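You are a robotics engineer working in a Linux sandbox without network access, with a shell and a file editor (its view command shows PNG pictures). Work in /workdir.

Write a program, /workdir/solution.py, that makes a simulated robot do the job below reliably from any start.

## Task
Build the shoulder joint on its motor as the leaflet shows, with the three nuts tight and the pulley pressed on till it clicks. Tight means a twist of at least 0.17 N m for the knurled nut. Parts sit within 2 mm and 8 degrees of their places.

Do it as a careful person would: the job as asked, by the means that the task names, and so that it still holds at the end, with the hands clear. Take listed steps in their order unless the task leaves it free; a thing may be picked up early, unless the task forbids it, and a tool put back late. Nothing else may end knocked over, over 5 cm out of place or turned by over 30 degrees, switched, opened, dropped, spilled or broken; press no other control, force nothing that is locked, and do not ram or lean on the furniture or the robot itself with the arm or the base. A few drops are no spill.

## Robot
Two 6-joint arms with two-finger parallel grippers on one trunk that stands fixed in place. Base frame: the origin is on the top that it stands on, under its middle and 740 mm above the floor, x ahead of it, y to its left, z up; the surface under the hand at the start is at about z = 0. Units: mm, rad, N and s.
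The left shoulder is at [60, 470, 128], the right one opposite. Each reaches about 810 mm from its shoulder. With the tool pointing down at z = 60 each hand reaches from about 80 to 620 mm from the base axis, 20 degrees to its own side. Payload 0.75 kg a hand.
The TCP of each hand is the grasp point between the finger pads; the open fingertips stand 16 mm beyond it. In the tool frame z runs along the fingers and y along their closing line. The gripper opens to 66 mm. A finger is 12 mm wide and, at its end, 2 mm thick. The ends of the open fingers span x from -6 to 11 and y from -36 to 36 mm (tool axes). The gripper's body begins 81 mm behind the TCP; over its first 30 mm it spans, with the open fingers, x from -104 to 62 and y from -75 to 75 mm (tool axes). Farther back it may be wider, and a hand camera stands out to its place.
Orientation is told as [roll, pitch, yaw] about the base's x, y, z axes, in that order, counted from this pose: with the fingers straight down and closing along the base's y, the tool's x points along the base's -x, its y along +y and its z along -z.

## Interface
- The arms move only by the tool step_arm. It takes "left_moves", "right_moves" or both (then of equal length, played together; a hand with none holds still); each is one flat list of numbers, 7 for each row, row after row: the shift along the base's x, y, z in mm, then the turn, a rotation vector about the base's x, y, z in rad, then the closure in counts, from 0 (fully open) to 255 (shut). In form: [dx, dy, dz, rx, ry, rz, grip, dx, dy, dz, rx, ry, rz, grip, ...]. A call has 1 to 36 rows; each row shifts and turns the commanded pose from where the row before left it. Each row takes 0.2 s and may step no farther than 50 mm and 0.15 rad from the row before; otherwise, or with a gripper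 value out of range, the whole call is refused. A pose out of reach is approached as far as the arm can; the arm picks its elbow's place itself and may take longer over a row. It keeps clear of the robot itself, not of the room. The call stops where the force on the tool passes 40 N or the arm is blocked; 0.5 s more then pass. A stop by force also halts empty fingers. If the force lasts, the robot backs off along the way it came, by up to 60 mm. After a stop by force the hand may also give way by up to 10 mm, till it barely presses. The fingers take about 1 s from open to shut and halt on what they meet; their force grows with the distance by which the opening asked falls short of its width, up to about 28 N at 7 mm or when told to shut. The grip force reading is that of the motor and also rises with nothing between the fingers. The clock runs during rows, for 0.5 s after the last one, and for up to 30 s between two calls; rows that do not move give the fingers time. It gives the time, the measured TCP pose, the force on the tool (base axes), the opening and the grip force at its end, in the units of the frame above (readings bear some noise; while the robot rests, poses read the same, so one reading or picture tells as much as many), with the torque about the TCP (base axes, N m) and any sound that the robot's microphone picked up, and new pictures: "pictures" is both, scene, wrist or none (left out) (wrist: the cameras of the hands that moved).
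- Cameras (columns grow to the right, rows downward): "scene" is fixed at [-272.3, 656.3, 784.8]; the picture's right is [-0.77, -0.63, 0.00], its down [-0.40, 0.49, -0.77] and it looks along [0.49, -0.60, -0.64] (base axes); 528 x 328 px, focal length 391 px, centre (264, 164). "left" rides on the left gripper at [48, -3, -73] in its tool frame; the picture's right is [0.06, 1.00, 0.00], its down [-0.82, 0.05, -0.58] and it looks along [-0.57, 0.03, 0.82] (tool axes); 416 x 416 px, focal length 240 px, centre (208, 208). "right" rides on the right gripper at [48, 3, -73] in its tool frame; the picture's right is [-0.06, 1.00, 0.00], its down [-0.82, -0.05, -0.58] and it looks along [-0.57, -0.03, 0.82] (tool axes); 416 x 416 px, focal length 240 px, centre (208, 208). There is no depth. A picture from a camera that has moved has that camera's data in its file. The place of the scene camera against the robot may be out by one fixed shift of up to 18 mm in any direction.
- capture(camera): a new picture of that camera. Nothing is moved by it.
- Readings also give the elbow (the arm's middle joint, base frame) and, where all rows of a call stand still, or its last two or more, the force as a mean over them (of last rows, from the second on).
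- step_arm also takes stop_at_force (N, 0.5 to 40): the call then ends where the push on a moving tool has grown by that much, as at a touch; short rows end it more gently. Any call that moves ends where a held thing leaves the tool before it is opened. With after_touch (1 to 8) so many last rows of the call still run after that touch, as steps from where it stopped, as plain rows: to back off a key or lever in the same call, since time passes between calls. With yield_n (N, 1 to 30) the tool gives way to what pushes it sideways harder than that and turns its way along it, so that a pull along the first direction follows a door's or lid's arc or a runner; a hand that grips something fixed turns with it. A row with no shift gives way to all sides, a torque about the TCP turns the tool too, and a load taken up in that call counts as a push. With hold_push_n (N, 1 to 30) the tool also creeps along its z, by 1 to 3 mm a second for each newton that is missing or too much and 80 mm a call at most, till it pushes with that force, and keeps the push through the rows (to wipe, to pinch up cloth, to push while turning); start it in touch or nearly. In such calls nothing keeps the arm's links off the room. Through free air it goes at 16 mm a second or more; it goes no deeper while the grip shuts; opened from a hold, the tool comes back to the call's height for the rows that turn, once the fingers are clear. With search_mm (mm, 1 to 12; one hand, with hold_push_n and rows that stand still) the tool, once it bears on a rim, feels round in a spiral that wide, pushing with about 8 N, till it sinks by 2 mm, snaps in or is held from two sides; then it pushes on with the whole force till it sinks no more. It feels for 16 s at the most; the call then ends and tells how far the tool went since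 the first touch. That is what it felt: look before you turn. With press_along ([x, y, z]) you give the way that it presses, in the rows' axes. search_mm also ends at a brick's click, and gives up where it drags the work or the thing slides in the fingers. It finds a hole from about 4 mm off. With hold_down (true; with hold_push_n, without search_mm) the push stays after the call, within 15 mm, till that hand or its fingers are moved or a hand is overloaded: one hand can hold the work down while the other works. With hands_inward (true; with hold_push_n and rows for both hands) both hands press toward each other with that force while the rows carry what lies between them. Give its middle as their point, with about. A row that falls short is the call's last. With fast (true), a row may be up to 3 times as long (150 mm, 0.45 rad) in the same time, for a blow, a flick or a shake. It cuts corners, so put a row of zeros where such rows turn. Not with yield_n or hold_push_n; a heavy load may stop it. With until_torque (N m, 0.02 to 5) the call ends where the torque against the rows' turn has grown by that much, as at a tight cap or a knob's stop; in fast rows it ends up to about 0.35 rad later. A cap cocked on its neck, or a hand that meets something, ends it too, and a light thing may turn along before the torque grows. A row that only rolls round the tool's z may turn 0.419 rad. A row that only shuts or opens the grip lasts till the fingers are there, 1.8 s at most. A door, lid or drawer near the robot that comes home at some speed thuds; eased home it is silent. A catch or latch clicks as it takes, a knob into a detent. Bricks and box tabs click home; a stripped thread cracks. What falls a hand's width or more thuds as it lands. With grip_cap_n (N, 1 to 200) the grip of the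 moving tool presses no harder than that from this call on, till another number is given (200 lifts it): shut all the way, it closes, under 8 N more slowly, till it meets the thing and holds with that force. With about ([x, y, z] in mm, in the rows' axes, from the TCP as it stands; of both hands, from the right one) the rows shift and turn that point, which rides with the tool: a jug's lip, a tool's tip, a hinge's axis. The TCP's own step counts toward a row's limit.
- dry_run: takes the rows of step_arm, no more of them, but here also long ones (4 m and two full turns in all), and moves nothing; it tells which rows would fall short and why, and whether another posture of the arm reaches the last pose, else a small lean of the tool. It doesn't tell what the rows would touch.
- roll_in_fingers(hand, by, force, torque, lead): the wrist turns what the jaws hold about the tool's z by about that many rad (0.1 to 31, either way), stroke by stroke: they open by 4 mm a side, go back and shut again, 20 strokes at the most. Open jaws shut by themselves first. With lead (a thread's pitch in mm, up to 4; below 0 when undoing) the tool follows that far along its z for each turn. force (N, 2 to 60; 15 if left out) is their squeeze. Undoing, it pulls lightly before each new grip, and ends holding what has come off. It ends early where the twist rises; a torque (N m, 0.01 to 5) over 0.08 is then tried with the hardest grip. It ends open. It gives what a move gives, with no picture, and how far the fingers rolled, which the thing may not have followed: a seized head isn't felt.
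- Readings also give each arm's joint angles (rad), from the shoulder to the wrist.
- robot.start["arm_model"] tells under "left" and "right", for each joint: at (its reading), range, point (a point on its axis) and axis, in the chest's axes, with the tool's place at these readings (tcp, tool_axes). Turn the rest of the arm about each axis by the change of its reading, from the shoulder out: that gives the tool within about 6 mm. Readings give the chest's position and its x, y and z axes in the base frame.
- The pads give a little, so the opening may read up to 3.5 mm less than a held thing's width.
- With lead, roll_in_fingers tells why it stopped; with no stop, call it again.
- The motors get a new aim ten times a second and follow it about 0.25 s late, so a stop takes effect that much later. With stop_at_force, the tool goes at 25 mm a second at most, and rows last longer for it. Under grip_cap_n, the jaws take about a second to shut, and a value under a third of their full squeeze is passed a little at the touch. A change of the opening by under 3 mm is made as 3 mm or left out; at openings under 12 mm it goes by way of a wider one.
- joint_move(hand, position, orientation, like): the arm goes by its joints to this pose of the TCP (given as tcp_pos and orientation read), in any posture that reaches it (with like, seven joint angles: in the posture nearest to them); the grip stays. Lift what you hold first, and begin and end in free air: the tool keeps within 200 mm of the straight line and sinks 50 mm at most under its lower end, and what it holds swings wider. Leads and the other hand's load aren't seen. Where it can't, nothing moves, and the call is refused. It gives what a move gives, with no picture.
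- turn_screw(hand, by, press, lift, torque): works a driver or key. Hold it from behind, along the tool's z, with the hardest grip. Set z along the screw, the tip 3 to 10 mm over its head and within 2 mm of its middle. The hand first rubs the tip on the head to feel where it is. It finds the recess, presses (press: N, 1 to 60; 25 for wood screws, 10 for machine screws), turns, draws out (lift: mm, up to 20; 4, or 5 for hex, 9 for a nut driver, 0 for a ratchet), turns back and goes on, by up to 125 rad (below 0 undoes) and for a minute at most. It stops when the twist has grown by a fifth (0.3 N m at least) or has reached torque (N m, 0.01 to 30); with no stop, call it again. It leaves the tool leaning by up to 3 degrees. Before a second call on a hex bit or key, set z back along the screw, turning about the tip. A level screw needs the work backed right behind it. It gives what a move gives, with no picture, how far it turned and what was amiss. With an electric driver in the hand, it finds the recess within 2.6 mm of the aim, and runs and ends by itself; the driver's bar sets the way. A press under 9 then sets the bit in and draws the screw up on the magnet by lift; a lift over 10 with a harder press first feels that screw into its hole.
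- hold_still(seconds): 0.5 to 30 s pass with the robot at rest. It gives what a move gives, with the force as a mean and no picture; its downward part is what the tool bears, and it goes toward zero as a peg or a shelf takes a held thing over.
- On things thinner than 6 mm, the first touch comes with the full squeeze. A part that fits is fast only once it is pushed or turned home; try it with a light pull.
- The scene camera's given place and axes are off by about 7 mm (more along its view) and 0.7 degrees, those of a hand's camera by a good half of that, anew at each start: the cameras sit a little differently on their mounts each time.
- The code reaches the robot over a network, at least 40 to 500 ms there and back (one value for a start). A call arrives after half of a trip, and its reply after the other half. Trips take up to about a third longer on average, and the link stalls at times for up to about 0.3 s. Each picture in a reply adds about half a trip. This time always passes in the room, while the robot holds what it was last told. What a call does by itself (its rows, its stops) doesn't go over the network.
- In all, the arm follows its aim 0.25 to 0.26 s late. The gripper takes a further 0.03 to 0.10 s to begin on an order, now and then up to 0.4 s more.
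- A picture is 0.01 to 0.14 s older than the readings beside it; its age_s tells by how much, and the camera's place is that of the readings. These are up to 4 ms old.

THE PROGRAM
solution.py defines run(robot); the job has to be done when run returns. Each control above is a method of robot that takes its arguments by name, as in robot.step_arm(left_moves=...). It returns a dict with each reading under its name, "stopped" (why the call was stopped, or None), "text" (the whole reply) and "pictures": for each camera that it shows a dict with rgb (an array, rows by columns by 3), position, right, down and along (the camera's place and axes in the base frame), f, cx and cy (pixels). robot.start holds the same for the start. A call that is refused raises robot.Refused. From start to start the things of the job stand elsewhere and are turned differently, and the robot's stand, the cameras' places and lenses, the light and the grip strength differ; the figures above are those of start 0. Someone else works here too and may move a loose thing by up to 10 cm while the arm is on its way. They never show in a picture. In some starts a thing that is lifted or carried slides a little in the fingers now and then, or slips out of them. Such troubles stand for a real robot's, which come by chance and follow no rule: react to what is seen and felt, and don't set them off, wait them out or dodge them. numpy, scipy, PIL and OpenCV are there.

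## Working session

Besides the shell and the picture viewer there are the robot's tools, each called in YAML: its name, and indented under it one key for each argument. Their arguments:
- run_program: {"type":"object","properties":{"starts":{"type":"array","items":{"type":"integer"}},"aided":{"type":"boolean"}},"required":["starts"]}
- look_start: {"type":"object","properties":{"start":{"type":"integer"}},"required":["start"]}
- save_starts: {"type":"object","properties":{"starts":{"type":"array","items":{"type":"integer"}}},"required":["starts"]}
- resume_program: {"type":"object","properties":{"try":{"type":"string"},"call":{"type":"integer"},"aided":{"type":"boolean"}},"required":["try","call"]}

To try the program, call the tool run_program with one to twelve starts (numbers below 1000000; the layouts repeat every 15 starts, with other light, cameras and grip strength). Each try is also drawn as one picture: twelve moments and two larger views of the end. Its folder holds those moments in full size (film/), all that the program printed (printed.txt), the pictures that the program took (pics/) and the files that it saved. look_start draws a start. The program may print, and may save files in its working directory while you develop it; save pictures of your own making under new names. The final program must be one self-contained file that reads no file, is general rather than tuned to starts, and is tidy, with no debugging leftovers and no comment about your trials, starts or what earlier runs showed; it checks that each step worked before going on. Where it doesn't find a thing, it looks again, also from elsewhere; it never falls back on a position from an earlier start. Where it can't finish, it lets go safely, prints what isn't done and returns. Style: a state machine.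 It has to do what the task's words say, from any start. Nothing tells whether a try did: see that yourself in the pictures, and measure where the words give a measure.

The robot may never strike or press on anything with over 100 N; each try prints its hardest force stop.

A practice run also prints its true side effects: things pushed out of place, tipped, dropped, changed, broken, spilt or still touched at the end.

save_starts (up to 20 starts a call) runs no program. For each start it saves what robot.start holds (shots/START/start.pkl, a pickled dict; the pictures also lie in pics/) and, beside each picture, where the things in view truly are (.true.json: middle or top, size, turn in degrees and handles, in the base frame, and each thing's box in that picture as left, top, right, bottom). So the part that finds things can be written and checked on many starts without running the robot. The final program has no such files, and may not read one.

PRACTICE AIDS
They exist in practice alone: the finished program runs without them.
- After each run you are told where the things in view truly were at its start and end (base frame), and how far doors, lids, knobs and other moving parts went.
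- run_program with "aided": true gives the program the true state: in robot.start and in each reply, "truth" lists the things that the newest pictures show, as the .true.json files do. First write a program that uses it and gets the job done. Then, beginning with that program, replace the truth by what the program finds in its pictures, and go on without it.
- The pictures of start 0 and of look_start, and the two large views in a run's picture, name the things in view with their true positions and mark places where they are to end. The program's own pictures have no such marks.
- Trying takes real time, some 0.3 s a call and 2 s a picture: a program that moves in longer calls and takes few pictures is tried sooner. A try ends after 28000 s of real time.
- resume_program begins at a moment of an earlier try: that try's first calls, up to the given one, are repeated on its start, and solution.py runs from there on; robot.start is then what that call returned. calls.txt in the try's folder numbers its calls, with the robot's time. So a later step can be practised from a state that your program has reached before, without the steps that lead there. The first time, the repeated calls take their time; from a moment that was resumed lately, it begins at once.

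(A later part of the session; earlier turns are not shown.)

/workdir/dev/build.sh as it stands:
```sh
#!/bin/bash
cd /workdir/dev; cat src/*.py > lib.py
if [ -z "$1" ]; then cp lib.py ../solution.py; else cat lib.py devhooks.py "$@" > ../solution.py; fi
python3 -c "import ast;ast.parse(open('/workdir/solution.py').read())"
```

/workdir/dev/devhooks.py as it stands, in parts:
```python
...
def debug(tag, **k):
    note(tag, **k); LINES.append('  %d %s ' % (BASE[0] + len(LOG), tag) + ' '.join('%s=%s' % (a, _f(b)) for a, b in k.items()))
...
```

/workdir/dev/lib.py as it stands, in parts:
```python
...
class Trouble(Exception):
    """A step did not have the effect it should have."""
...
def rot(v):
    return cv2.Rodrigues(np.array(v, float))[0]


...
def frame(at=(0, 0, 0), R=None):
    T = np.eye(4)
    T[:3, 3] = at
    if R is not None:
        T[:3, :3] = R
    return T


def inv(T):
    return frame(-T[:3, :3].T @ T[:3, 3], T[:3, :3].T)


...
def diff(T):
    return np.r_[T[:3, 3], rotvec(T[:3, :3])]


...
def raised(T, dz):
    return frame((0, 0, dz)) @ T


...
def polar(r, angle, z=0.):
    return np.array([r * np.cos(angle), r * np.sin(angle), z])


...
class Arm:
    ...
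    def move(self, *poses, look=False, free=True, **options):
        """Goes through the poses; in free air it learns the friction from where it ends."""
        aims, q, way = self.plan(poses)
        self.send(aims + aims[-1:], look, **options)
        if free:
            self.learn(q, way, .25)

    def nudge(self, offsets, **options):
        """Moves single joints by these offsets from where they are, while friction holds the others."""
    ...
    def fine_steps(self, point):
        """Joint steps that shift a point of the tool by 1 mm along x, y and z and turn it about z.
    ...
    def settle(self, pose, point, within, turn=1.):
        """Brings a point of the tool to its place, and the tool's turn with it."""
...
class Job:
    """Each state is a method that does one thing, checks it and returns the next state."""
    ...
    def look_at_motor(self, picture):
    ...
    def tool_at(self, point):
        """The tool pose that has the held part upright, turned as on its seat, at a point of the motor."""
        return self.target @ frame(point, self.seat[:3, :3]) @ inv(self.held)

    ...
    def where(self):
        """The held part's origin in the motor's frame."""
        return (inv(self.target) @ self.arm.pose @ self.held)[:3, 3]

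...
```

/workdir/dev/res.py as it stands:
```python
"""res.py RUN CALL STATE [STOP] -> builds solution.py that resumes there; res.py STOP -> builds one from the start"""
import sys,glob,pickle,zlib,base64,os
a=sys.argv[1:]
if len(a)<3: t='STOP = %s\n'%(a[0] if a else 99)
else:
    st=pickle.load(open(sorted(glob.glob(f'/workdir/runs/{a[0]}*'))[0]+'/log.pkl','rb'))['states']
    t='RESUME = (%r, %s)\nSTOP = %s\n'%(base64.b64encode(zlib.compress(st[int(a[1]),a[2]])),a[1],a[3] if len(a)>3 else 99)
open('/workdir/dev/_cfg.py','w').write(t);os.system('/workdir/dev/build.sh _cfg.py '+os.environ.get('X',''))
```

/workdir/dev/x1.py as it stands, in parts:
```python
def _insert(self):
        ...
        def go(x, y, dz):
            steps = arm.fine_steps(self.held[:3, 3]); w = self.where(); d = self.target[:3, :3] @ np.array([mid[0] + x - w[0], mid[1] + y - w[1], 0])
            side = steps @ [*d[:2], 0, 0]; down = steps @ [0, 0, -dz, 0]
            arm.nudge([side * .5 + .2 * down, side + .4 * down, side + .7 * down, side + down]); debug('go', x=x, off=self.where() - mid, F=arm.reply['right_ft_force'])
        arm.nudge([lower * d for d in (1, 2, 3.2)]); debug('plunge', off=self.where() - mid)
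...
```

View /workdir/runs/015_start0/film.png

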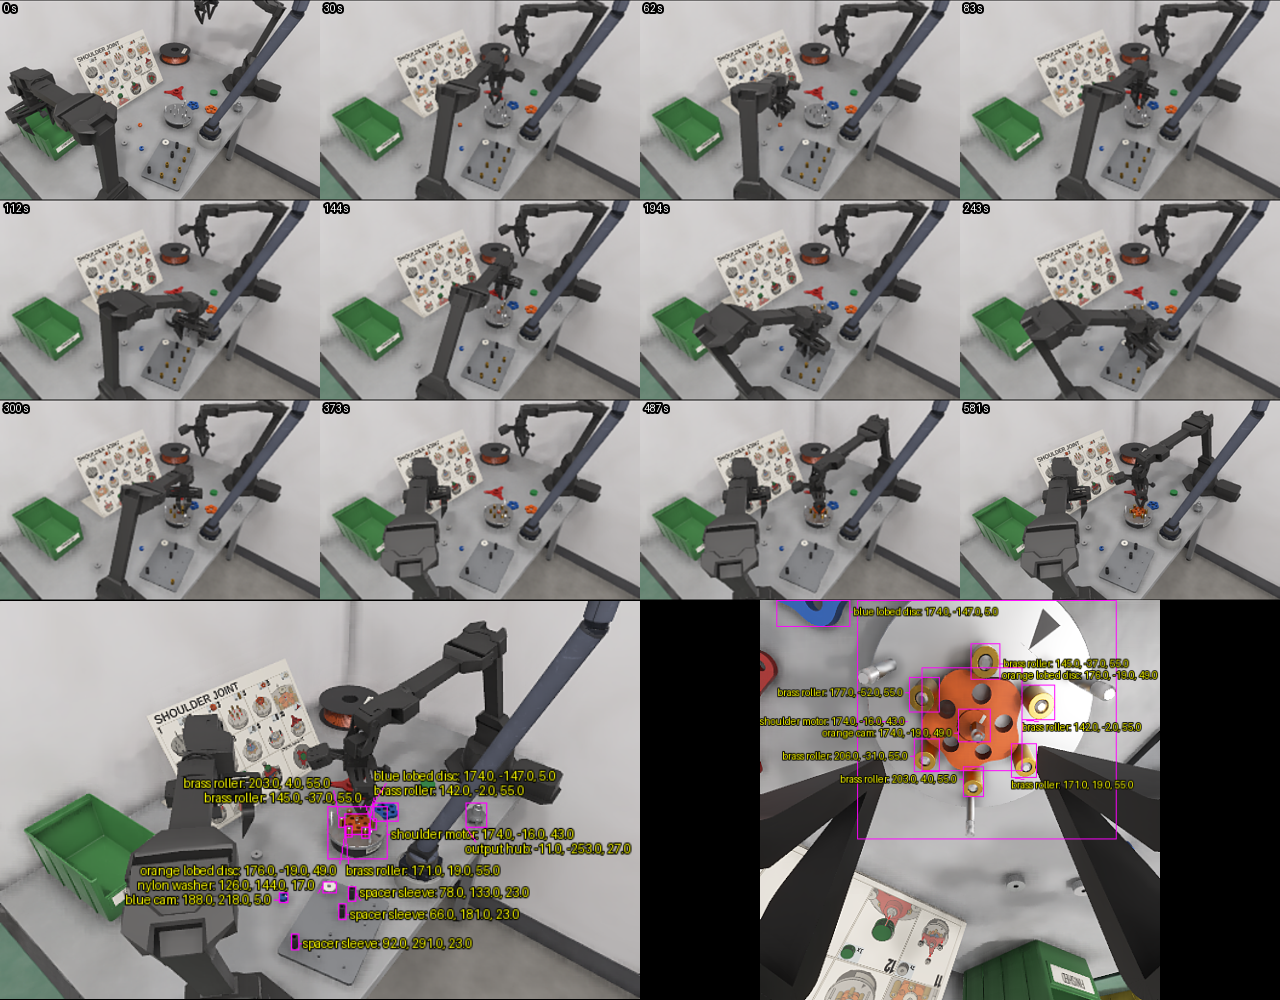

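```bash
cd /workdir; cat runs/014_start0/trace.txt | cut -c1-170 | head -230
```

```text
0 START orange cam t=0
2 NEXT_PART orange cam t=3.1
14 SURVEY orange cam t=34.6
  18 stock items=[('roller', 0, 258), ('washer', 134, 138), ('blue cam', 197, 218), ('roller', 48, 271), ('roller', 13, 210), ('orange cam', 295, 122), ('sleeve', 74, 174
18 CHOOSE orange cam t=52.7
  19 choose kind=orange cam cost=32.74 at=[295.46 122.89 -0.10] roll=-0.65 lean=0.00
19 APPROACH orange cam t=52.7
  20 refit score=0.89 cnt=157 d=[-0.77 1.22 -0.35 0.01 -0.01 -3.60] z=-0.46
20 TAKE orange cam t=60.0
  22 refit score=0.85 cnt=160 d=[0.07 0.07 0.42 0.00 -0.01 -1.40] z=-0.03
  28 take gap=18.00 force=27.90 off=[-0.57 0.21 -0.05]
  29 held score=0.84 cnt=106 d=[-0.39 0.05 -0.35 -0.08 -0.03 -0.09] gap=18.00
29 CARRY orange cam t=71.8
  30 held score=0.80 cnt=107 d=[-0.04 -0.01 -0.03 -0.06 0.02 0.06] gap=18.00
  30 motor score=0.78 cnt=741 d=[-0.15 0.32 -0.09 0.03 0.09 0.02]
30 INSERT orange cam t=76.1
  31 held score=0.78 cnt=107 d=[0.00 -0.03 -0.04 -0.05 -0.03 0.19] gap=18.00
  31 motor score=0.74 cnt=736 d=[-0.15 0.18 -0.12 0.04 0.03 0.03]
  36 hover off=[0.32 0.01 2.99]
  37 plunge off=[-1.14 0.19 -3.85] F=[-2.0, 6.4, -0.5]
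  40 hover off=[0.12 0.19 2.99]
  41 plunge off=[0.65 -0.12 -1.43] F=[-0.8, 0.9, 2.2]
  42 wiggle at=[0.81 0.01 14.24] F=[0.4, -2.7, 1.6]
  43 down off=[0.48 0.51 8.47] F=[3.8, -11.9, -0.7]
  44 down off=[0.15 0.36 1.39] F=[-0.4, 2.5, 1.5]
  45 down off=[0.84 0.18 -0.41] F=[-0.7, 2.3, 6.0]
45 RELEASE orange cam t=100.6
48 CHECK orange cam t=104.9
  49 motor score=0.74 cnt=1027 d=[0.00 0.21 -0.10 0.01 -0.00 0.04]
  49 check score=0.84 cnt=110 d=[0.28 -0.11 -0.13 0.04 -0.04 -0.08]
49 NEXT_PART roller t=106.7
49 CHOOSE roller t=106.7
  50 choose kind=roller cost=48.74 at=[38.95 114.01 7.96] roll=0.23 lean=0.00
50 APPROACH roller t=106.7
  51 refit score=0.78 cnt=111 d=[0.15 0.99 -0.27 0.01 -0.02 -0.00] z=7.68
51 TAKE roller t=112.3
  53 refit score=0.73 cnt=117 d=[-0.18 0.30 0.12 0.01 -0.02 0.00] z=7.81
  57 take gap=11.50 force=28.50 off=[-0.61 -0.03 0.10]
  58 held score=0.90 cnt=60 d=[0.14 0.08 -0.28 -0.06 -0.22 -0.00] gap=11.50
58 CARRY roller t=122.1
  59 held score=0.83 cnt=60 d=[-0.06 0.02 -0.11 -0.06 -0.12 -0.00] gap=11.50
  59 motor score=0.78 cnt=665 d=[0.03 0.43 -0.15 0.16 0.17 -0.01]
59 INSERT roller t=128.0
  60 held score=0.81 cnt=60 d=[0.11 -0.00 -0.09 -0.02 -0.15 0.00] gap=11.50
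  60 motor score=0.77 cnt=639 d=[-0.04 0.38 -0.13 0.14 0.19 0.04]
  64 hover off=[0.42 -0.01 2.52]
  65 plunge off=[-0.12 0.22 -2.72] F=[-2.2, 2.3, 0.9]
  66 down off=[-0.10 0.18 13.31] F=[3.0, -8.8, 1.5]
  67 down off=[-0.29 -0.18 4.98] F=[-1.4, 8.1, 0.2]
  68 down off=[-0.06 -0.19 -0.00] F=[-0.4, -1.1, 5.6]
68 RELEASE roller t=139.6
71 CHECK roller t=144.5
  72 motor score=0.75 cnt=908 d=[-0.06 0.49 -0.30 0.03 0.18 0.13]
  72 check score=0.80 cnt=89 d=[0.03 0.11 -0.85 -0.01 0.03 -0.00]
72 NEXT_PART roller t=146.7
72 CHOOSE roller t=146.7
  73 choose kind=roller cost=0.82 at=[26.53 162.45 7.97] roll=0.45 lean=0.00
73 APPROACH roller t=146.7
  74 refit score=0.84 cnt=111 d=[0.24 0.48 -0.27 0.01 -0.02 -0.00] z=7.69
74 TAKE roller t=152.5
  76 refit score=0.75 cnt=117 d=[-0.05 0.30 -0.10 -0.01 -0.03 -0.00] z=7.59
  77 take gap=11.50 force=28.30 off=[-0.16 -0.58 0.08]
  78 held score=0.90 cnt=60 d=[0.43 0.05 -0.03 -0.05 -0.22 -0.00] gap=11.50
78 CARRY roller t=159.2
  79 held score=0.75 cnt=60 d=[-0.08 0.04 0.04 0.03 -0.06 -0.00] gap=11.50
  79 motor score=0.79 cnt=733 d=[-0.09 0.10 0.08 0.04 0.09 0.01]
79 INSERT roller t=164.5
  80 held score=0.80 cnt=60 d=[-0.01 -0.01 0.06 0.04 -0.02 -0.00] gap=11.50
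  80 motor score=0.77 cnt=638 d=[-0.24 0.02 -0.03 -0.01 0.09 -0.10]
  90 hover off=[0.07 0.06 2.51]
  91 plunge off=[0.04 0.31 -2.83] F=[-1.0, 3.9, 1.2]
  92 down off=[0.21 -0.03 12.46] F=[-0.4, -1.6, 2.2]
  93 down off=[0.22 0.65 4.37] F=[1.1, -1.0, 3.1]
  94 down off=[-0.03 0.02 -0.44] F=[1.8, -3.5, 8.6]
94 RELEASE roller t=182.0
97 CHECK roller t=186.0
  98 motor score=0.77 cnt=1049 d=[-0.31 0.21 -0.15 0.03 0.17 -0.08]
  98 check score=0.69 cnt=89 d=[0.00 0.04 -1.00 0.01 0.04 -0.00]
98 NEXT_PART roller t=187.8
98 CHOOSE roller t=187.8
  99 choose kind=roller cost=2.21 at=[61.46 223.02 7.95] roll=-0.01 lean=0.00
99 APPROACH roller t=187.8
  100 refit score=0.82 cnt=110 d=[-2.40 2.85 -0.14 0.00 -0.01 0.00] z=7.81
100 TAKE roller t=192.8
  102 refit score=0.77 cnt=117 d=[0.11 0.05 -0.12 0.01 -0.03 -0.00] z=7.69
  103 take gap=11.80 force=27.70 off=[-0.02 -0.19 0.03]
  104 held score=0.90 cnt=60 d=[1.09 0.07 0.42 -0.03 -0.12 -0.00] gap=11.80
104 CARRY roller t=199.5
  105 held score=0.85 cnt=60 d=[-0.04 -0.02 0.10 -0.01 0.11 0.00] gap=11.80
  105 motor score=0.73 cnt=756 d=[-0.07 0.61 0.38 -0.04 0.02 0.00]
105 INSERT roller t=204.6
  106 held score=0.86 cnt=60 d=[0.01 -0.02 -0.02 -0.03 0.07 0.00] gap=11.80
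  106 motor score=0.71 cnt=748 d=[0.08 0.40 -0.10 -0.03 0.09 -0.02]
  118 hover off=[-1.25 -0.24 3.02]
  119 plunge off=[-0.84 -0.26 -1.22] F=[-0.6, 1.7, 3.3]
  120 wiggle at=[-17.51 30.05 16.05] F=[-0.9, 1.9, -0.2]
  121 down off=[0.24 -0.30 10.50] F=[3.5, -11.7, -1.1]
  122 down off=[0.29 0.02 4.09] F=[0.2, -2.2, 3.1]
  123 down off=[0.31 -0.26 -0.65] F=[-0.2, -3.1, 7.2]
123 RELEASE roller t=231.5
126 CHECK roller t=235.8
  127 motor score=0.70 cnt=1230 d=[-0.09 0.26 0.11 -0.09 0.14 -0.04]
  127 check score=0.75 cnt=88 d=[0.08 0.05 -0.49 -0.16 0.07 0.00]
127 NEXT_PART roller t=237.6
127 CHOOSE roller t=237.6
  128 choose kind=roller cost=0.00 at=[13.06 210.45 7.93] roll=0.00 lean=0.00
128 APPROACH roller t=237.6
  129 refit score=0.84 cnt=109 d=[-4.58 2.16 -0.19 0.01 -0.02 -0.00] z=7.75
129 TAKE roller t=242.8
  131 refit score=0.78 cnt=117 d=[0.35 0.19 -0.20 0.01 -0.03 -0.00] z=7.55
  132 take gap=11.80 force=28.00 off=[0.44 0.33 0.57]
  133 held score=0.90 cnt=63 d=[0.42 0.08 -0.13 -0.03 -0.32 0.00] gap=11.80
133 CARRY roller t=249.5
  134 held score=0.69 cnt=63 d=[-0.02 -0.01 -0.02 -0.05 -0.00 -0.00] gap=11.80
  134 motor score=0.75 cnt=718 d=[-0.00 -0.22 -0.20 0.05 -0.02 0.14]
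134 INSERT roller t=254.6
  135 held score=0.72 cnt=63 d=[0.14 0.03 -0.03 0.02 0.05 -0.00] gap=11.80
  135 motor score=0.74 cnt=694 d=[0.01 -0.04 -0.32 0.12 -0.00 0.08]
  142 hover off=[0.21 0.08 2.09]
  143 plunge off=[0.55 0.22 -3.74] F=[0.7, -0.8, 2.6]
  144 down off=[0.16 0.09 11.34] F=[-0.8, -1.4, 2.9]
  145 down off=[0.02 0.07 4.23] F=[0.4, -1.2, 2.8]
  146 down off=[0.58 0.11 -0.07] F=[1.0, -0.4, 10.0]
146 RELEASE roller t=269.0
149 CHECK roller t=273.0
  150 motor score=0.71 cnt=1375 d=[0.18 -0.12 0.03 0.06 -0.07 -0.05]
  150 check score=0.72 cnt=89 d=[0.05 0.15 -0.31 -0.07 -0.02 0.00]
150 NEXT_PART roller t=274.8
150 CHOOSE roller t=274.8
  151 choose kind=roller cost=0.71 at=[48.82 271.61 7.95] roll=0.06 lean=0.00
151 APPROACH roller t=274.8
  152 refit score=0.83 cnt=109 d=[-4.91 3.46 -0.16 0.01 -0.01 -0.00] z=7.79
152 TAKE roller t=279.8
  154 refit score=0.78 cnt=117 d=[0.16 0.16 -0.00 0.02 -0.03 -0.00] z=7.79
  155 take gap=11.80 force=28.50 off=[0.48 -0.39 0.15]
  156 held score=0.90 cnt=63 d=[0.18 0.02 -0.02 0.11 -0.24 -0.00] gap=11.80
156 CARRY roller t=286.5
  157 held score=0.82 cnt=63 d=[-0.07 0.05 0.07 0.09 -0.05 0.00] gap=11.80
  157 motor score=0.70 cnt=929 d=[0.23 0.16 -0.26 0.04 0.00 -0.03]
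157 INSERT roller t=291.8
  158 held score=0.80 cnt=63 d=[0.02 -0.01 0.01 0.02 -0.07 0.00] gap=11.80
  158 motor score=0.72 cnt=892 d=[0.14 0.14 -0.17 0.12 0.10 -0.11]
  170 hover off=[-0.27 -0.14 2.49]
  171 plunge off=[-0.14 0.02 -4.25] F=[-0.3, 5.6, 1.3]
  172 down off=[0.76 0.14 9.63] F=[-1.0, 0.2, 2.1]
  173 down off=[0.61 0.02 1.62] F=[0.3, -1.3, 3.2]
  174 down off=[0.54 -0.15 -0.27] F=[1.2, -5.8, 8.8]
174 RELEASE roller t=311.2
177 CHECK roller t=315.3
  178 motor score=0.69 cnt=1381 d=[0.11 0.05 -0.19 -0.02 -0.00 -0.04]
  178 check score=0.66 cnt=88 d=[0.09 0.03 -0.03 0.03 0.04 -0.00]
178 NEXT_PART roller t=317.2
178 CHOOSE roller t=317.2
  179 choose kind=roller cost=0.05 at=[0.35 258.89 7.93] roll=-0.07 lean=0.00
179 APPROACH roller t=317.2
  180 refit score=0.85 cnt=107 d=[-8.24 1.27 -0.16 0.02 -0.01 -0.00] z=7.77
180 TAKE roller t=322.4
  182 refit score=0.80 cnt=117 d=[0.60 -0.09 -0.07 0.00 -0.02 -0.00] z=7.70
  183 take gap=11.50 force=28.00 off=[0.44 0.10 -0.19]
  184 held score=0.86 cnt=62 d=[0.02 0.02 -0.19 0.03 -0.08 -0.00] gap=11.50
184 CARRY roller t=329.1
  185 held score=0.74 cnt=62 d=[-0.11 -0.05 0.04 0.03 0.05 -0.00] gap=11.50
  185 motor score=0.76 cnt=1068 d=[0.18 0.37 0.01 0.03 0.09 -0.00]
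185 INSERT roller t=335.8
  186 held score=0.74 cnt=62 d=[0.09 0.06 -0.09 0.08 0.03 -0.00] gap=11.50
  186 motor score=0.76 cnt=993 d=[0.52 0.72 0.01 0.11 0.07 0.02]
  198 hover off=[0.57 -0.22 2.46]
  199 plunge off=[-0.16 0.12 -3.38] F=[0.7, 0.1, 2.8]
  200 down off=[-0.43 -0.27 11.25] F=[-2.6, 9.7, 0.4]
  201 down off=[-0.42 -0.42 3.64] F=[-0.4, -1.9, 2.6]
  202 down off=[-0.26 -0.47 -0.68] F=[-1.1, 0.2, 5.7]
202 RELEASE roller t=355.2
205 CHECK roller t=359.9
  206 motor score=0.72 cnt=1383 d=[0.16 0.16 -0.06 0.00 -0.01 0.03]
  206 check score=0.72 cnt=89 d=[0.13 0.05 -0.08 -0.02 0.08 -0.00]
206 NEXT_PART orange disc t=361.9
219 SURVEY orange disc t=397.3
  223 stock items=[('orange disc', 86, -179), ('blue disc', 171, -149), ('hub', -13, -255), ('pulley', 140, -302), ('cover', 297, -186)]
223 CHOOSE orange disc t=416.9
  224 choose kind=orange disc cost=141.74 at=[86.41 -179.17 -0.61] roll=0.30 lean=0.00
224 APPROACH orange disc t=416.9
  225 refit score=0.95 cnt=493 d=[0.24 -0.71 -0.30 0.01 -0.02 0.00] z=-0.91
225 TAKE orange disc t=422.6
  227 refit score=0.93 cnt=492 d=[0.35 -0.09 0.47 0.03 -0.05 0.05] z=-0.45
  228 take gap=56.10 force=27.90 off=[0.45 0.49 0.22]
  229 held score=0.85 cnt=448 d=[-0.28 -0.02 0.75 -0.05 -0.15 -0.34] gap=56.10
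229 CARRY orange disc t=429.2
  230 held score=0.83 cnt=448 d=[-0.03 0.05 0.07 0.03 -0.03 0.15] gap=56.10
  230 motor score=0.72 cnt=868 d=[-0.01 -0.66 -0.05 -0.00 0.05 0.09]
230 INSERT orange disc t=434.3
  231 held score=0.85 cnt=448 d=[0.01 0.04 0.09 0.02 0.03 -0.01] gap=56.10
  231 motor score=0.72 cnt=993 d=[-0.12 -0.69 -0.14 -0.12 0.06 0.11]
  240 hover off=[-0.33 0.21 2.29]
  241 plunge off=[-0.22 0.49 -0.22] F=[-2.8, -7.1, 4.4]
  242 wiggle at=[1.65 1.27 20.10] F=[-0.1, -0.4, 6.9]
  243 wiggle at=[1.74 2.02 18.98] F=[-1.9, -4.8, 4.8]
  244 down off=[-0.74 1.58 15.43] F=[1.4, 7.8, 5.3]
  245 wiggle at=[0.83 2.13 19.06] F=[-1.6, -5.0, 5.7]
  246 wiggle at=[0.47 2.89 18.42] F=[-1.6, -7.1, 4.7]
246 RELEASE orange disc t=477.6
249 CHECK orange disc t=481.6
  250 motor score=0.55 cnt=1812 d=[-0.08 -0.32 0.04 -0.07 0.04 0.12]
  250 check score=0.19 cnt=362 d=[-0.27 -0.03 0.51 0.00 -0.07 -0.21]
```

```bash
cd /workdir/dev; cat > x2.py <<'EOF'
def _insert(self):
    arm, step, kind = self.arm, self.step, self.kind
    base = self.seat.copy()
    def look():
        picture = arm.picture(); tool = arm.pose
        fit = picture.fit(kind.shape, tool @ self.held, (1, 1, .8, .05, .05, .03)); debug('held', score=fit.score, d=diff(inv(self.held) @ inv(tool) @ fit.pose))
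        self.held = inv(tool) @ fit.pose; picture.in_front = [(kind.shape, fit.pose)]; self.target = self.look_at_motor(picture)
    def work(path):
        steps = arm.fine_steps(self.held[:3, 3])[:, :3] @ self.target[:3, :3]
        arm.nudge([steps @ p for p in path])
    trials = ((30, 0, 0), (30, .5, -.5), (30, -.5, .5), (-30, 0, 0), (-30, .5, .5), (-30, -.5, -.5), (30, 0, 0))
    for trial, (ang, ex, ey) in enumerate(trials):
        u = polar(1, np.radians(ang)); v = polar(1, np.radians(ang + 90))
        self.seat = frame((0, 0, 0), rot(v * .1)) @ base
        true = step.seat[:3, 3] * [1, 1, 0]; mid = true + (ex, ey, 0); gate = mid - 1.5 * u + (0, 0, 25)
        def rep(tag):
            w = self.where() - true; debug(tag, uvz=np.array([w @ u, w @ v, w[2]]), Fz=arm.reply['right_ft_force'][2])
        arm.move(self.tool_at(gate + (0, 0, 3)), look=trial == 0, free=trial == 0)
        if trial == 0: look()
        arm.settle(self.tool_at(gate), self.held[:3, 3], .6, .01); debug('trial', ang=ang, e=(ex, ey)); rep('hover')
        for k in range(3):
            d = mid - 1.5 * u + (0, 0, 22) - self.where()
            if d[2] > -.6: break
            work([d * [1, 1, .3], d * [1, 1, .7], d]); rep('enter')
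        for k in range(10):
            d = (mid + 2.5 * u * (-1) ** k - self.where()) * [1, 1, 0]
            work([d * f + (0, 0, -z) for f, z in (((.5, 0), (1, 0), (1, .5), (1, 1), (1, 1.5), (1, 2)) if k == 0 else ((.2, 1), (.4, 1.5), (.6, 1.7), (.8, 2), (1, 2), (1, 2)))]); rep('rock')
            if self.where()[2] < 17.3: break
        if self.where()[2] < 17.3 and trial == len(trials) - 1: break
        arm.move(raised(arm.pose, 28 - self.where()[2]), free=False, look=True); look()
    else: raise Trouble('no')
    self.seat = frame((0, 0, 0), rot(v * .05)) @ base
    for z in (14, 10.5): arm.move(self.tool_at(mid + (0, 0, z)), free=False); rep('down')
    for k in range(10):
        d = (mid + 2.5 * u * (-1) ** k - self.where()) * [1, 1, 0]
        work([d * f + (0, 0, -z) for f, z in ((.2, 1), (.4, 1.5), (.6, 1.7), (.8, 2), (1, 2), (1, 2))]); rep('rock')
        if self.where()[2] < 5.5: break
    look()
    return self.release
Job.insert = _insert; _insert.__name__ = 'insert'
EOF
X=x2.py python3 res.py 014 230 insert 10
```

```text
(no output)
```

resume_program:
  try: "014_start0"
  call: 230
  aided: true

```text
start 0: the program ran to its end; ended at 909 s after 325 calls; force stops 0; side effects: none; picture: runs/016_start0/film.png
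truly, at the start (base frame, mm): shoulder motor middle [174.0, -16.0, 43.0], turned -85.0 degrees; brass roller middle [-9.0, 258.0, 19.0], turned -76.0 degrees; brass roller middle [4.0, 210.0, 19.0], turned -76.0 degrees; brass roller middle [16.0, 162.0, 19.0], turned -76.0 degrees; brass roller middle [29.0, 113.0, 19.0], turned -76.0 degrees; brass roller middle [40.0, 271.0, 19.0], turned -76.0 degrees; brass roller middle [52.0, 222.0, 19.0], turned -76.0 degrees; spacer sleeve middle [65.0, 174.0, 23.0], turned -76.0 degrees; spacer sleeve middle [77.0, 126.0, 23.0], turned -76.0 degrees; spacer sleeve middle [88.0, 283.0, 23.0], turned -76.0 degrees; nylon washer middle [126.0, 138.0, 17.0], turned -76.0 degrees; orange cam middle [286.0, 122.0, 5.0], turned -99.0 degrees; orange lobed disc middle [89.0, -174.0, 5.0], turned -96.0 degrees; blue cam middle [188.0, 218.0, 5.0], turned -83.0 degrees; blue lobed disc middle [174.0, -147.0, 5.0], turned -102.0 degrees; output hub middle [-11.0, -253.0, 27.0], turned -86.0 degrees
truly, at the end (base frame, mm): shoulder motor middle [174.0, -16.0, 43.0], turned -85.0 degrees; brass roller middle [145.0, -37.0, 55.0], turned -44.0 degrees; brass roller middle [171.0, 19.0, 55.0], turned -50.0 degrees; brass roller middle [206.0, -31.0, 55.0], turned -73.0 degrees; brass roller middle [177.0, -51.0, 55.0], turned -34.0 degrees; brass roller middle [142.0, -2.0, 55.0], turned -52.0 degrees; brass roller middle [203.0, 4.0, 55.0], turned -115.0 degrees; spacer sleeve middle [66.0, 182.0, 23.0], turned -77.0 degrees; spacer sleeve middle [77.0, 134.0, 23.0], turned -77.0 degrees; spacer sleeve middle [91.0, 291.0, 23.0], turned -77.0 degrees; nylon washer middle [174.0, -16.0, 54.0], turned -74.0 degrees; orange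 lobed disc middle [176.0, -18.0, 49.0], turned -159.0 degrees; blue cam middle [169.0, -4.0, 62.0], turned -80.0 degrees; blue lobed disc middle [174.0, -147.0, 5.0], turned -102.0 degrees; output hub middle [-11.0, -253.0, 27.0], turned -86.0 degrees; three-armed cover middle [303.0, -194.0, 9.0], turned -86.0 degrees
done 10 real 1055
```

```bash
cd /workdir; cat runs/016*/trace.txt | cut -c1-150
```

```text
230 INSERT orange disc t=0
  231 held score=0.81 d=[-0.00 0.03 0.06 -0.01 0.07 0.01]
  231 motor score=0.71 cnt=951 d=[0.10 -0.72 -0.31 -0.08 0.01 0.12]
  235 trial ang=30 e=(0, 0)
  235 hover uvz=[-1.21 -0.52 25.38] Fz=-2.10
  236 enter uvz=[-1.85 0.67 22.17] Fz=1.40
  237 rock uvz=[0.69 -0.23 21.09] Fz=0.50
  238 rock uvz=[-1.12 0.83 18.65] Fz=1.00
  239 rock uvz=[0.77 0.25 18.84] Fz=-4.10
  240 rock uvz=[-1.18 0.15 15.32] Fz=1.30
  241 held score=0.82 d=[0.01 -0.00 0.01 0.02 -0.05 -0.00]
  241 motor score=0.72 cnt=942 d=[0.03 -0.32 -0.09 0.03 0.03 0.07]
  247 trial ang=30 e=(0.5, -0.5)
  247 hover uvz=[-0.75 -0.63 25.55] Fz=-1.70
  248 enter uvz=[-2.24 0.46 21.93] Fz=0.80
  249 rock uvz=[0.89 -0.09 21.43] Fz=3.10
  250 rock uvz=[-2.23 0.79 20.63] Fz=4.20
  251 rock uvz=[0.85 -0.39 20.56] Fz=-3.10
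  252 rock uvz=[-1.55 0.59 20.27] Fz=3.40
  253 rock uvz=[0.62 -0.56 20.28] Fz=-2.20
  254 rock uvz=[-2.80 -0.15 18.39] Fz=1.40
  255 rock uvz=[0.31 -0.72 18.91] Fz=-2.90
  256 rock uvz=[-1.86 0.02 18.53] Fz=3.10
  257 rock uvz=[0.64 -0.19 18.91] Fz=-1.00
  258 rock uvz=[-1.28 0.23 16.67] Fz=1.10
  259 held score=0.82 d=[-0.01 -0.01 0.03 -0.16 0.07 -0.05]
  259 motor score=0.71 cnt=942 d=[0.01 -0.63 0.09 -0.02 0.01 0.05]
  262 trial ang=30 e=(-0.5, 0.5)
  262 hover uvz=[-2.12 0.91 25.59] Fz=-0.40
  263 enter uvz=[-1.86 0.83 21.56] Fz=1.20
  264 rock uvz=[0.98 0.44 19.49] Fz=0.40
  265 rock uvz=[-1.66 1.01 18.32] Fz=3.10
  266 rock uvz=[1.06 0.13 18.62] Fz=-3.30
  267 rock uvz=[-0.66 1.17 16.27] Fz=3.30
  268 held score=0.83 d=[0.02 -0.02 -0.00 -0.14 -0.02 -0.13]
  268 motor score=0.69 cnt=904 d=[0.09 -0.33 -0.01 -0.03 -0.01 0.06]
  276 trial ang=-30 e=(0, 0)
  276 hover uvz=[-1.73 -0.10 24.60] Fz=-0.30
  277 enter uvz=[-1.59 -0.21 22.73] Fz=1.90
  278 enter uvz=[-1.25 -0.36 21.55] Fz=0.70
  279 rock uvz=[1.10 -0.33 20.55] Fz=1.50
  280 rock uvz=[-1.16 -0.45 17.30] Fz=4.10
  281 held score=0.83 d=[-0.01 -0.04 -0.04 -0.00 -0.09 -0.04]
  281 motor score=0.66 cnt=882 d=[-0.27 -0.55 0.13 -0.02 0.04 0.05]
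  290 trial ang=-30 e=(0.5, 0.5)
  290 hover uvz=[-1.34 0.26 25.16] Fz=0.60
  291 enter uvz=[-1.35 0.98 20.73] Fz=0.70
  292 rock uvz=[0.85 0.10 18.71] Fz=1.30
  293 rock uvz=[-1.21 0.07 14.22] Fz=2.20
  294 held score=0.82 d=[0.00 0.05 0.10 0.11 0.11 -0.03]
  294 motor score=0.67 cnt=896 d=[-0.15 -0.49 -0.10 0.00 0.00 0.03]
  300 trial ang=-30 e=(-0.5, -0.5)
  300 hover uvz=[-2.10 -0.26 24.46] Fz=-0.30
  301 enter uvz=[-2.08 -0.23 22.27] Fz=3.30
  302 rock uvz=[1.24 -0.76 21.58] Fz=3.90
  303 rock uvz=[-0.91 -0.77 17.35] Fz=2.20
  304 rock uvz=[0.77 -0.65 15.52] Fz=-4.60
  305 held score=0.82 d=[0.01 -0.03 -0.05 -0.14 -0.07 0.03]
  305 motor score=0.67 cnt=952 d=[0.04 -0.51 0.14 0.02 0.09 0.14]
  309 trial ang=30 e=(0, 0)
  309 hover uvz=[-1.33 -0.36 24.41] Fz=-2.50
  310 enter uvz=[-1.43 -0.23 22.22] Fz=2.00
  311 rock uvz=[1.27 0.37 22.38] Fz=4.10
  312 rock uvz=[-2.93 0.31 21.28] Fz=2.50
  313 rock uvz=[0.22 -0.51 19.69] Fz=-3.20
  314 rock uvz=[-1.62 -0.04 16.45] Fz=1.80
  315 down uvz=[0.20 -0.36 14.35] Fz=0.00
  316 down uvz=[-1.38 -0.33 11.37] Fz=1.40
  317 rock uvz=[0.15 -1.06 9.97] Fz=-3.70
  318 rock uvz=[-1.04 -1.02 8.92] Fz=5.00
  319 rock uvz=[0.38 -0.70 8.57] Fz=-1.80
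  320 rock uvz=[-0.59 -0.37 8.34] Fz=3.10
  321 rock uvz=[0.66 -0.26 8.46] Fz=-2.20
  322 rock uvz=[-0.64 -0.57 7.22] Fz=3.40
  323 rock uvz=[0.41 -0.51 6.08] Fz=-3.00
  324 rock uvz=[-0.15 -0.42 5.53] Fz=5.50
  325 rock uvz=[0.26 -0.43 5.25] Fz=-3.60
  326 held score=0.84 d=[0.04 0.03 0.10 0.08 -0.04 -0.10]
  326 motor score=0.71 cnt=1119 d=[-0.20 -0.87 0.14 -0.03 0.01 0.05]
326 RELEASE orange disc t=579.5
329 CHECK orange disc t=583.6
  330 motor score=0.68 cnt=1808 d=[0.26 -0.47 0.11 -0.13 0.01 0.12]
  330 check score=0.92 cnt=357 d=[0.33 0.36 -0.71 0.03 0.05 -1.08]
330 NEXT_PART washer t=584.6
331 CHOOSE washer t=588.5
  332 choose kind=washer cost=36.01 at=[134.97 138.55 15.92] roll=-0.05 lean=0.00
332 APPROACH washer t=588.5
  333 refit score=0.90 cnt=188 d=[-6.39 3.01 -0.66 -0.00 0.00 -0.00] z=15.26
333 TAKE washer t=593.0
  335 refit score=0.85 cnt=192 d=[0.50 0.11 0.01 0.00 0.01 0.00] z=15.27
  336 take gap=25.10 force=28.60 off=[0.21 0.60 -0.75]
  337 held score=0.75 cnt=133 d=[0.40 -0.01 -0.04 0.06 0.05 -0.00] gap=25.10
337 CARRY washer t=599.6
  338 held score=0.72 cnt=133 d=[-0.12 0.00 0.13 0.01 0.03 0.00] gap=25.10
  338 motor score=0.69 cnt=1284 d=[0.06 0.16 -0.02 -0.13 -0.04 -0.07]
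338 INSERT washer t=603.9
  339 held score=0.73 d=[-0.04 0.05 0.13 0.13 -0.37 -0.00]
  339 motor score=0.67 cnt=1252 d=[0.06 -0.08 -0.07 -0.04 -0.05 -0.04]
  346 trial ang=30 e=(0, 0)
  346 hover uvz=[-1.43 0.41 24.29] Fz=1.10
  347 enter uvz=[-1.43 -0.11 22.48] Fz=0.40
  348 rock uvz=[1.54 -0.26 19.32] Fz=0.40
  349 rock uvz=[0.12 0.42 17.68] Fz=0.40
  350 rock uvz=[0.80 -0.06 16.58] Fz=0.30
  351 held score=0.74 d=[0.01 -0.02 0.02 0.16 0.06 -0.00]
  351 motor score=0.68 cnt=1256 d=[-0.17 0.01 -0.08 -0.10 -0.01 0.04]
  357 trial ang=30 e=(0.5, -0.5)
  357 hover uvz=[-1.14 -0.80 24.77] Fz=-0.30
  358 enter uvz=[-1.26 -0.35 23.16] Fz=-0.50
  359 enter uvz=[-1.22 -0.65 22.75] Fz=0.30
  360 enter uvz=[-1.42 -0.52 21.14] Fz=-0.70
  361 rock uvz=[1.74 -1.43 20.30] Fz=0.10
  362 rock uvz=[-0.21 -0.51 20.05] Fz=0.40
  363 rock uvz=[1.58 -0.87 19.58] Fz=-0.20
  364 rock uvz=[0.02 -0.10 19.34] Fz=0.40
  365 rock uvz=[0.71 -0.35 17.13] Fz=0.90
  366 held score=0.72 d=[-0.02 0.01 0.02 0.02 -0.06 0.00]
  366 motor score=0.68 cnt=1241 d=[0.04 0.18 -0.09 -0.20 -0.03 -0.12]
  368 trial ang=30 e=(-0.5, 0.5)
  368 hover uvz=[-2.03 0.61 25.17] Fz=-0.20
  369 enter uvz=[-1.60 0.31 23.38] Fz=0.10
  370 enter uvz=[-1.60 0.31 23.08] Fz=0.50
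  371 enter uvz=[-1.76 0.43 22.58] Fz=0.10
  372 rock uvz=[1.93 -0.08 20.84] Fz=0.50
  373 rock uvz=[-0.25 0.01 19.19] Fz=0.30
  374 rock uvz=[0.61 0.10 16.72] Fz=1.70
  375 held score=0.75 d=[0.00 0.01 0.01 -0.14 -0.06 0.00]
  375 motor score=0.68 cnt=1244 d=[0.09 -0.01 -0.13 -0.18 -0.02 -0.02]
  382 trial ang=-30 e=(0, 0)
  382 hover uvz=[-1.46 -0.37 24.85] Fz=0.50
  383 enter uvz=[-1.48 -0.48 21.25] Fz=0.20
  384 rock uvz=[1.67 -0.44 19.95] Fz=-0.30
  385 rock uvz=[-0.29 -0.26 19.96] Fz=1.00
  386 rock uvz=[0.52 0.14 17.23] Fz=0.60
  387 held score=0.73 d=[0.01 -0.00 0.00 -0.24 -0.04 -0.00]
  387 motor score=0.66 cnt=1265 d=[0.10 0.12 -0.01 -0.10 -0.01 -0.01]
  393 trial ang=-30 e=(0.5, 0.5)
  393 hover uvz=[-1.14 0.79 24.41] Fz=-0.60
  394 enter uvz=[-1.09 0.11 20.98] Fz=-0.20
  395 rock uvz=[1.89 0.52 19.79] Fz=0.10
  396 rock uvz=[-0.31 0.17 16.69] Fz=-0.20
  397 held score=0.75 d=[0.03 -0.02 -0.03 0.05 -0.06 -0.00]
  397 motor score=0.70 cnt=1257 d=[0.01 0.05 0.05 -0.06 0.06 -0.06]
  404 trial ang=-30 e=(-0.5, -0.5)
  404 hover uvz=[-1.20 -0.89 24.33] Fz=-0.40
  405 enter uvz=[-1.45 -0.44 20.52] Fz=-0.30
  406 rock uvz=[0.98 -0.50 19.53] Fz=0.40
  407 rock uvz=[-0.36 0.26 17.12] Fz=1.30
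  408 held score=0.73 d=[-0.02 -0.02 0.03 0.18 -0.05 -0.00]
  408 motor score=0.70 cnt=1259 d=[0.05 0.28 0.08 -0.03 0.06 -0.05]
  415 trial ang=30 e=(0, 0)
  415 hover uvz=[-1.57 0.01 25.47] Fz=0.50
  416 enter uvz=[-1.52 0.24 20.97] Fz=0.10
  417 rock uvz=[1.87 0.17 19.63] Fz=-0.50
  418 rock uvz=[-0.19 -0.05 17.35] Fz=0.10
  419 rock uvz=[0.63 0.03 14.26] Fz=-0.60
  420 down uvz=[0.02 0.23 14.66] Fz=-0.60
  421 down uvz=[0.02 0.13 13.08] Fz=-0.70
  422 rock uvz=[0.67 0.08 13.00] Fz=-0.70
  423 rock uvz=[-0.00 0.19 13.00] Fz=-0.10
  424 rock uvz=[0.68 0.10 13.00] Fz=0.60
  425 rock uvz=[-0.09 0.22 13.07] Fz=0.30
  426 rock uvz=[0.59 -0.11 12.88] Fz=-0.30
  427 rock uvz=[-0.21 0.05 13.16] Fz=0.20
  428 rock uvz=[0.73 0.19 13.20] Fz=-0.70
  429 rock uvz=[-0.19 0.33 12.98] Fz=-0.40
  430 rock uvz=[0.61 0.07 12.92] Fz=-0.50
  431 rock uvz=[-0.19 0.23 12.90] Fz=0.30
  432 held score=0.77 d=[0.02 0.00 -0.04 -0.08 -0.10 0.00]
  432 motor score=0.65 cnt=1239 d=[-0.13 0.30 -0.16 -0.04 0.06 0.02]
432 RELEASE washer t=741.4
435 CHECK washer t=746.3
  436 motor score=0.68 cnt=1940 d=[-0.05 -0.10 0.11 -0.13 -0.05 -0.05]
  436 check score=0.97 cnt=109 d=[-0.02 -0.18 -0.04 0.06 -0.06 0.00]
436 NEXT_PART blue cam t=748.0
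436 CHOOSE blue cam t=748.0
  437 choose kind=blue cam cost=16.17 at=[197.88 218.18 -0.07] roll=-0.09 lean=0.00
437 APPROACH blue cam t=748.0
  438 refit score=0.92 cnt=158 d=[-0.41 0.71 -0.03 0.00 -0.00 3.39] z=-0.09
438 TAKE blue cam t=753.3
  440 refit score=0.88 cnt=160 d=[0.12 0.35 0.23 0.00 -0.00 1.26] z=0.14
  445 take gap=17.80 force=28.00 off=[0.18 -0.47 -0.40]
  446 held score=0.82 cnt=103 d=[0.14 0.09 -0.43 -0.03 -0.03 0.31] gap=17.80
446 CARRY blue cam t=764.1
  447 held score=0.79 cnt=103 d=[0.06 0.03 -0.19 -0.02 -0.03 0.20] gap=17.80
  447 motor score=0.66 cnt=1372 d=[0.30 0.16 -0.17 -0.01 0.00 0.01]
447 INSERT blue cam t=768.8
  448 held score=0.79 d=[0.01 0.00 0.05 0.15 -0.08 -0.09]
  448 motor score=0.71 cnt=1321 d=[-0.01 0.02 -0.17 -0.06 0.04 0.02]
  449 trial ang=30 e=(0, 0)
  449 hover uvz=[-1.46 -0.44 25.30] Fz=0.40
  450 enter uvz=[-1.46 0.49 21.90] Fz=0.60
  451 rock uvz=[1.38 -0.27 20.21] Fz=-0.70
  452 rock uvz=[0.08 0.33 18.34] Fz=0.00
  453 rock uvz=[0.30 0.01 16.07] Fz=0.80
  454 held score=0.81 d=[-0.02 -0.03 -0.11 -0.92 0.81 -0.61]
  454 motor score=0.68 cnt=1311 d=[-0.10 0.11 -0.07 -0.03 0.03 -0.06]
  459 trial ang=30 e=(0.5, -0.5)
  459 hover uvz=[-1.51 -0.18 25.11] Fz=0.10
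  460 enter uvz=[-1.43 -0.24 21.21] Fz=0.40
  461 rock uvz=[0.16 -0.31 16.85] Fz=0.50
  462 held score=0.86 d=[-0.03 -0.06 -0.04 -0.59 0.64 -0.75]
  462 motor score=0.67 cnt=1300 d=[-0.07 0.08 -0.22 -0.03 -0.01 -0.04]
  475 trial ang=30 e=(-0.5, 0.5)
  475 hover uvz=[-1.21 0.58 24.19] Fz=1.00
  476 enter uvz=[-1.21 0.67 20.97] Fz=0.50
  477 rock uvz=[-0.05 0.15 13.98] Fz=-0.10
  478 held score=0.85 d=[0.00 -0.05 0.04 -0.20 -0.09 -0.41]
  478 motor score=0.63 cnt=1298 d=[0.12 0.25 -0.10 -0.12 -0.01 -0.03]
  489 trial ang=-30 e=(0, 0)
  489 hover uvz=[-1.15 -0.41 24.29] Fz=0.40
  490 enter uvz=[-0.47 -0.34 19.86] Fz=0.50
  491 rock uvz=[0.11 0.03 11.52] Fz=0.70
  492 held score=0.85 d=[0.07 0.00 0.09 0.04 -0.82 -0.32]
  492 motor score=0.65 cnt=1265 d=[-0.17 0.11 -0.26 -0.09 0.02 -0.05]
  505 trial ang=-30 e=(0.5, 0.5)
  505 hover uvz=[-1.21 -0.39 23.92] Fz=0.60
  506 enter uvz=[-1.33 -0.14 21.24] Fz=0.50
  507 rock uvz=[0.02 0.30 14.54] Fz=0.10
  508 held score=0.83 d=[0.02 -0.01 -0.00 0.04 -0.01 -0.21]
  508 motor score=0.64 cnt=1281 d=[-0.13 0.05 -0.29 0.03 0.05 0.08]
  521 trial ang=-30 e=(-0.5, -0.5)
  521 hover uvz=[-1.52 -0.73 22.99] Fz=-0.50
  522 enter uvz=[-1.53 -0.80 21.02] Fz=-0.50
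  523 rock uvz=[-0.07 0.28 15.48] Fz=0.20
  524 held score=0.79 d=[0.00 0.10 0.12 0.24 -0.48 -0.01]
  524 motor score=0.67 cnt=1253 d=[-0.34 0.10 -0.12 -0.04 0.01 0.08]
  537 trial ang=30 e=(0, 0)
  537 hover uvz=[-7.44 1.76 21.86] Fz=1.10
  538 rock uvz=[-3.09 0.40 11.66] Fz=0.00
  539 down uvz=[-4.40 0.99 10.69] Fz=-0.50
  540 down uvz=[-3.61 0.55 10.58] Fz=-0.30
  541 rock uvz=[-3.08 -0.09 9.90] Fz=-1.10
  542 rock uvz=[-3.13 -0.20 9.99] Fz=0.00
  543 rock uvz=[-2.71 -0.45 9.77] Fz=-0.80
  544 rock uvz=[-2.85 -0.41 9.70] Fz=0.40
  545 rock uvz=[-2.40 -0.54 10.18] Fz=-0.20
  546 rock uvz=[-2.82 -0.02 9.79] Fz=-0.50
  547 rock uvz=[-2.30 -0.45 9.91] Fz=0.60
  548 rock uvz=[-2.37 -0.16 9.92] Fz=-0.30
  549 rock uvz=[-2.23 -0.45 9.98] Fz=-0.60
  550 rock uvz=[-2.37 -0.15 10.10] Fz=0.20
  551 held score=0.24 d=[0.10 0.07 0.01 -0.33 0.45 0.19]
  551 motor score=0.66 cnt=1176 d=[-0.23 0.46 0.01 0.05 0.08 0.03]
551 RELEASE blue cam t=903.3
554 CHECK blue cam t=907.4
  555 motor score=0.64 cnt=2073 d=[-0.16 0.17 -0.09 -0.00 0.01 0.06]
  555 check score=0.27 cnt=116 d=[0.01 0.06 2.02 0.00 0.00 -0.08]
```

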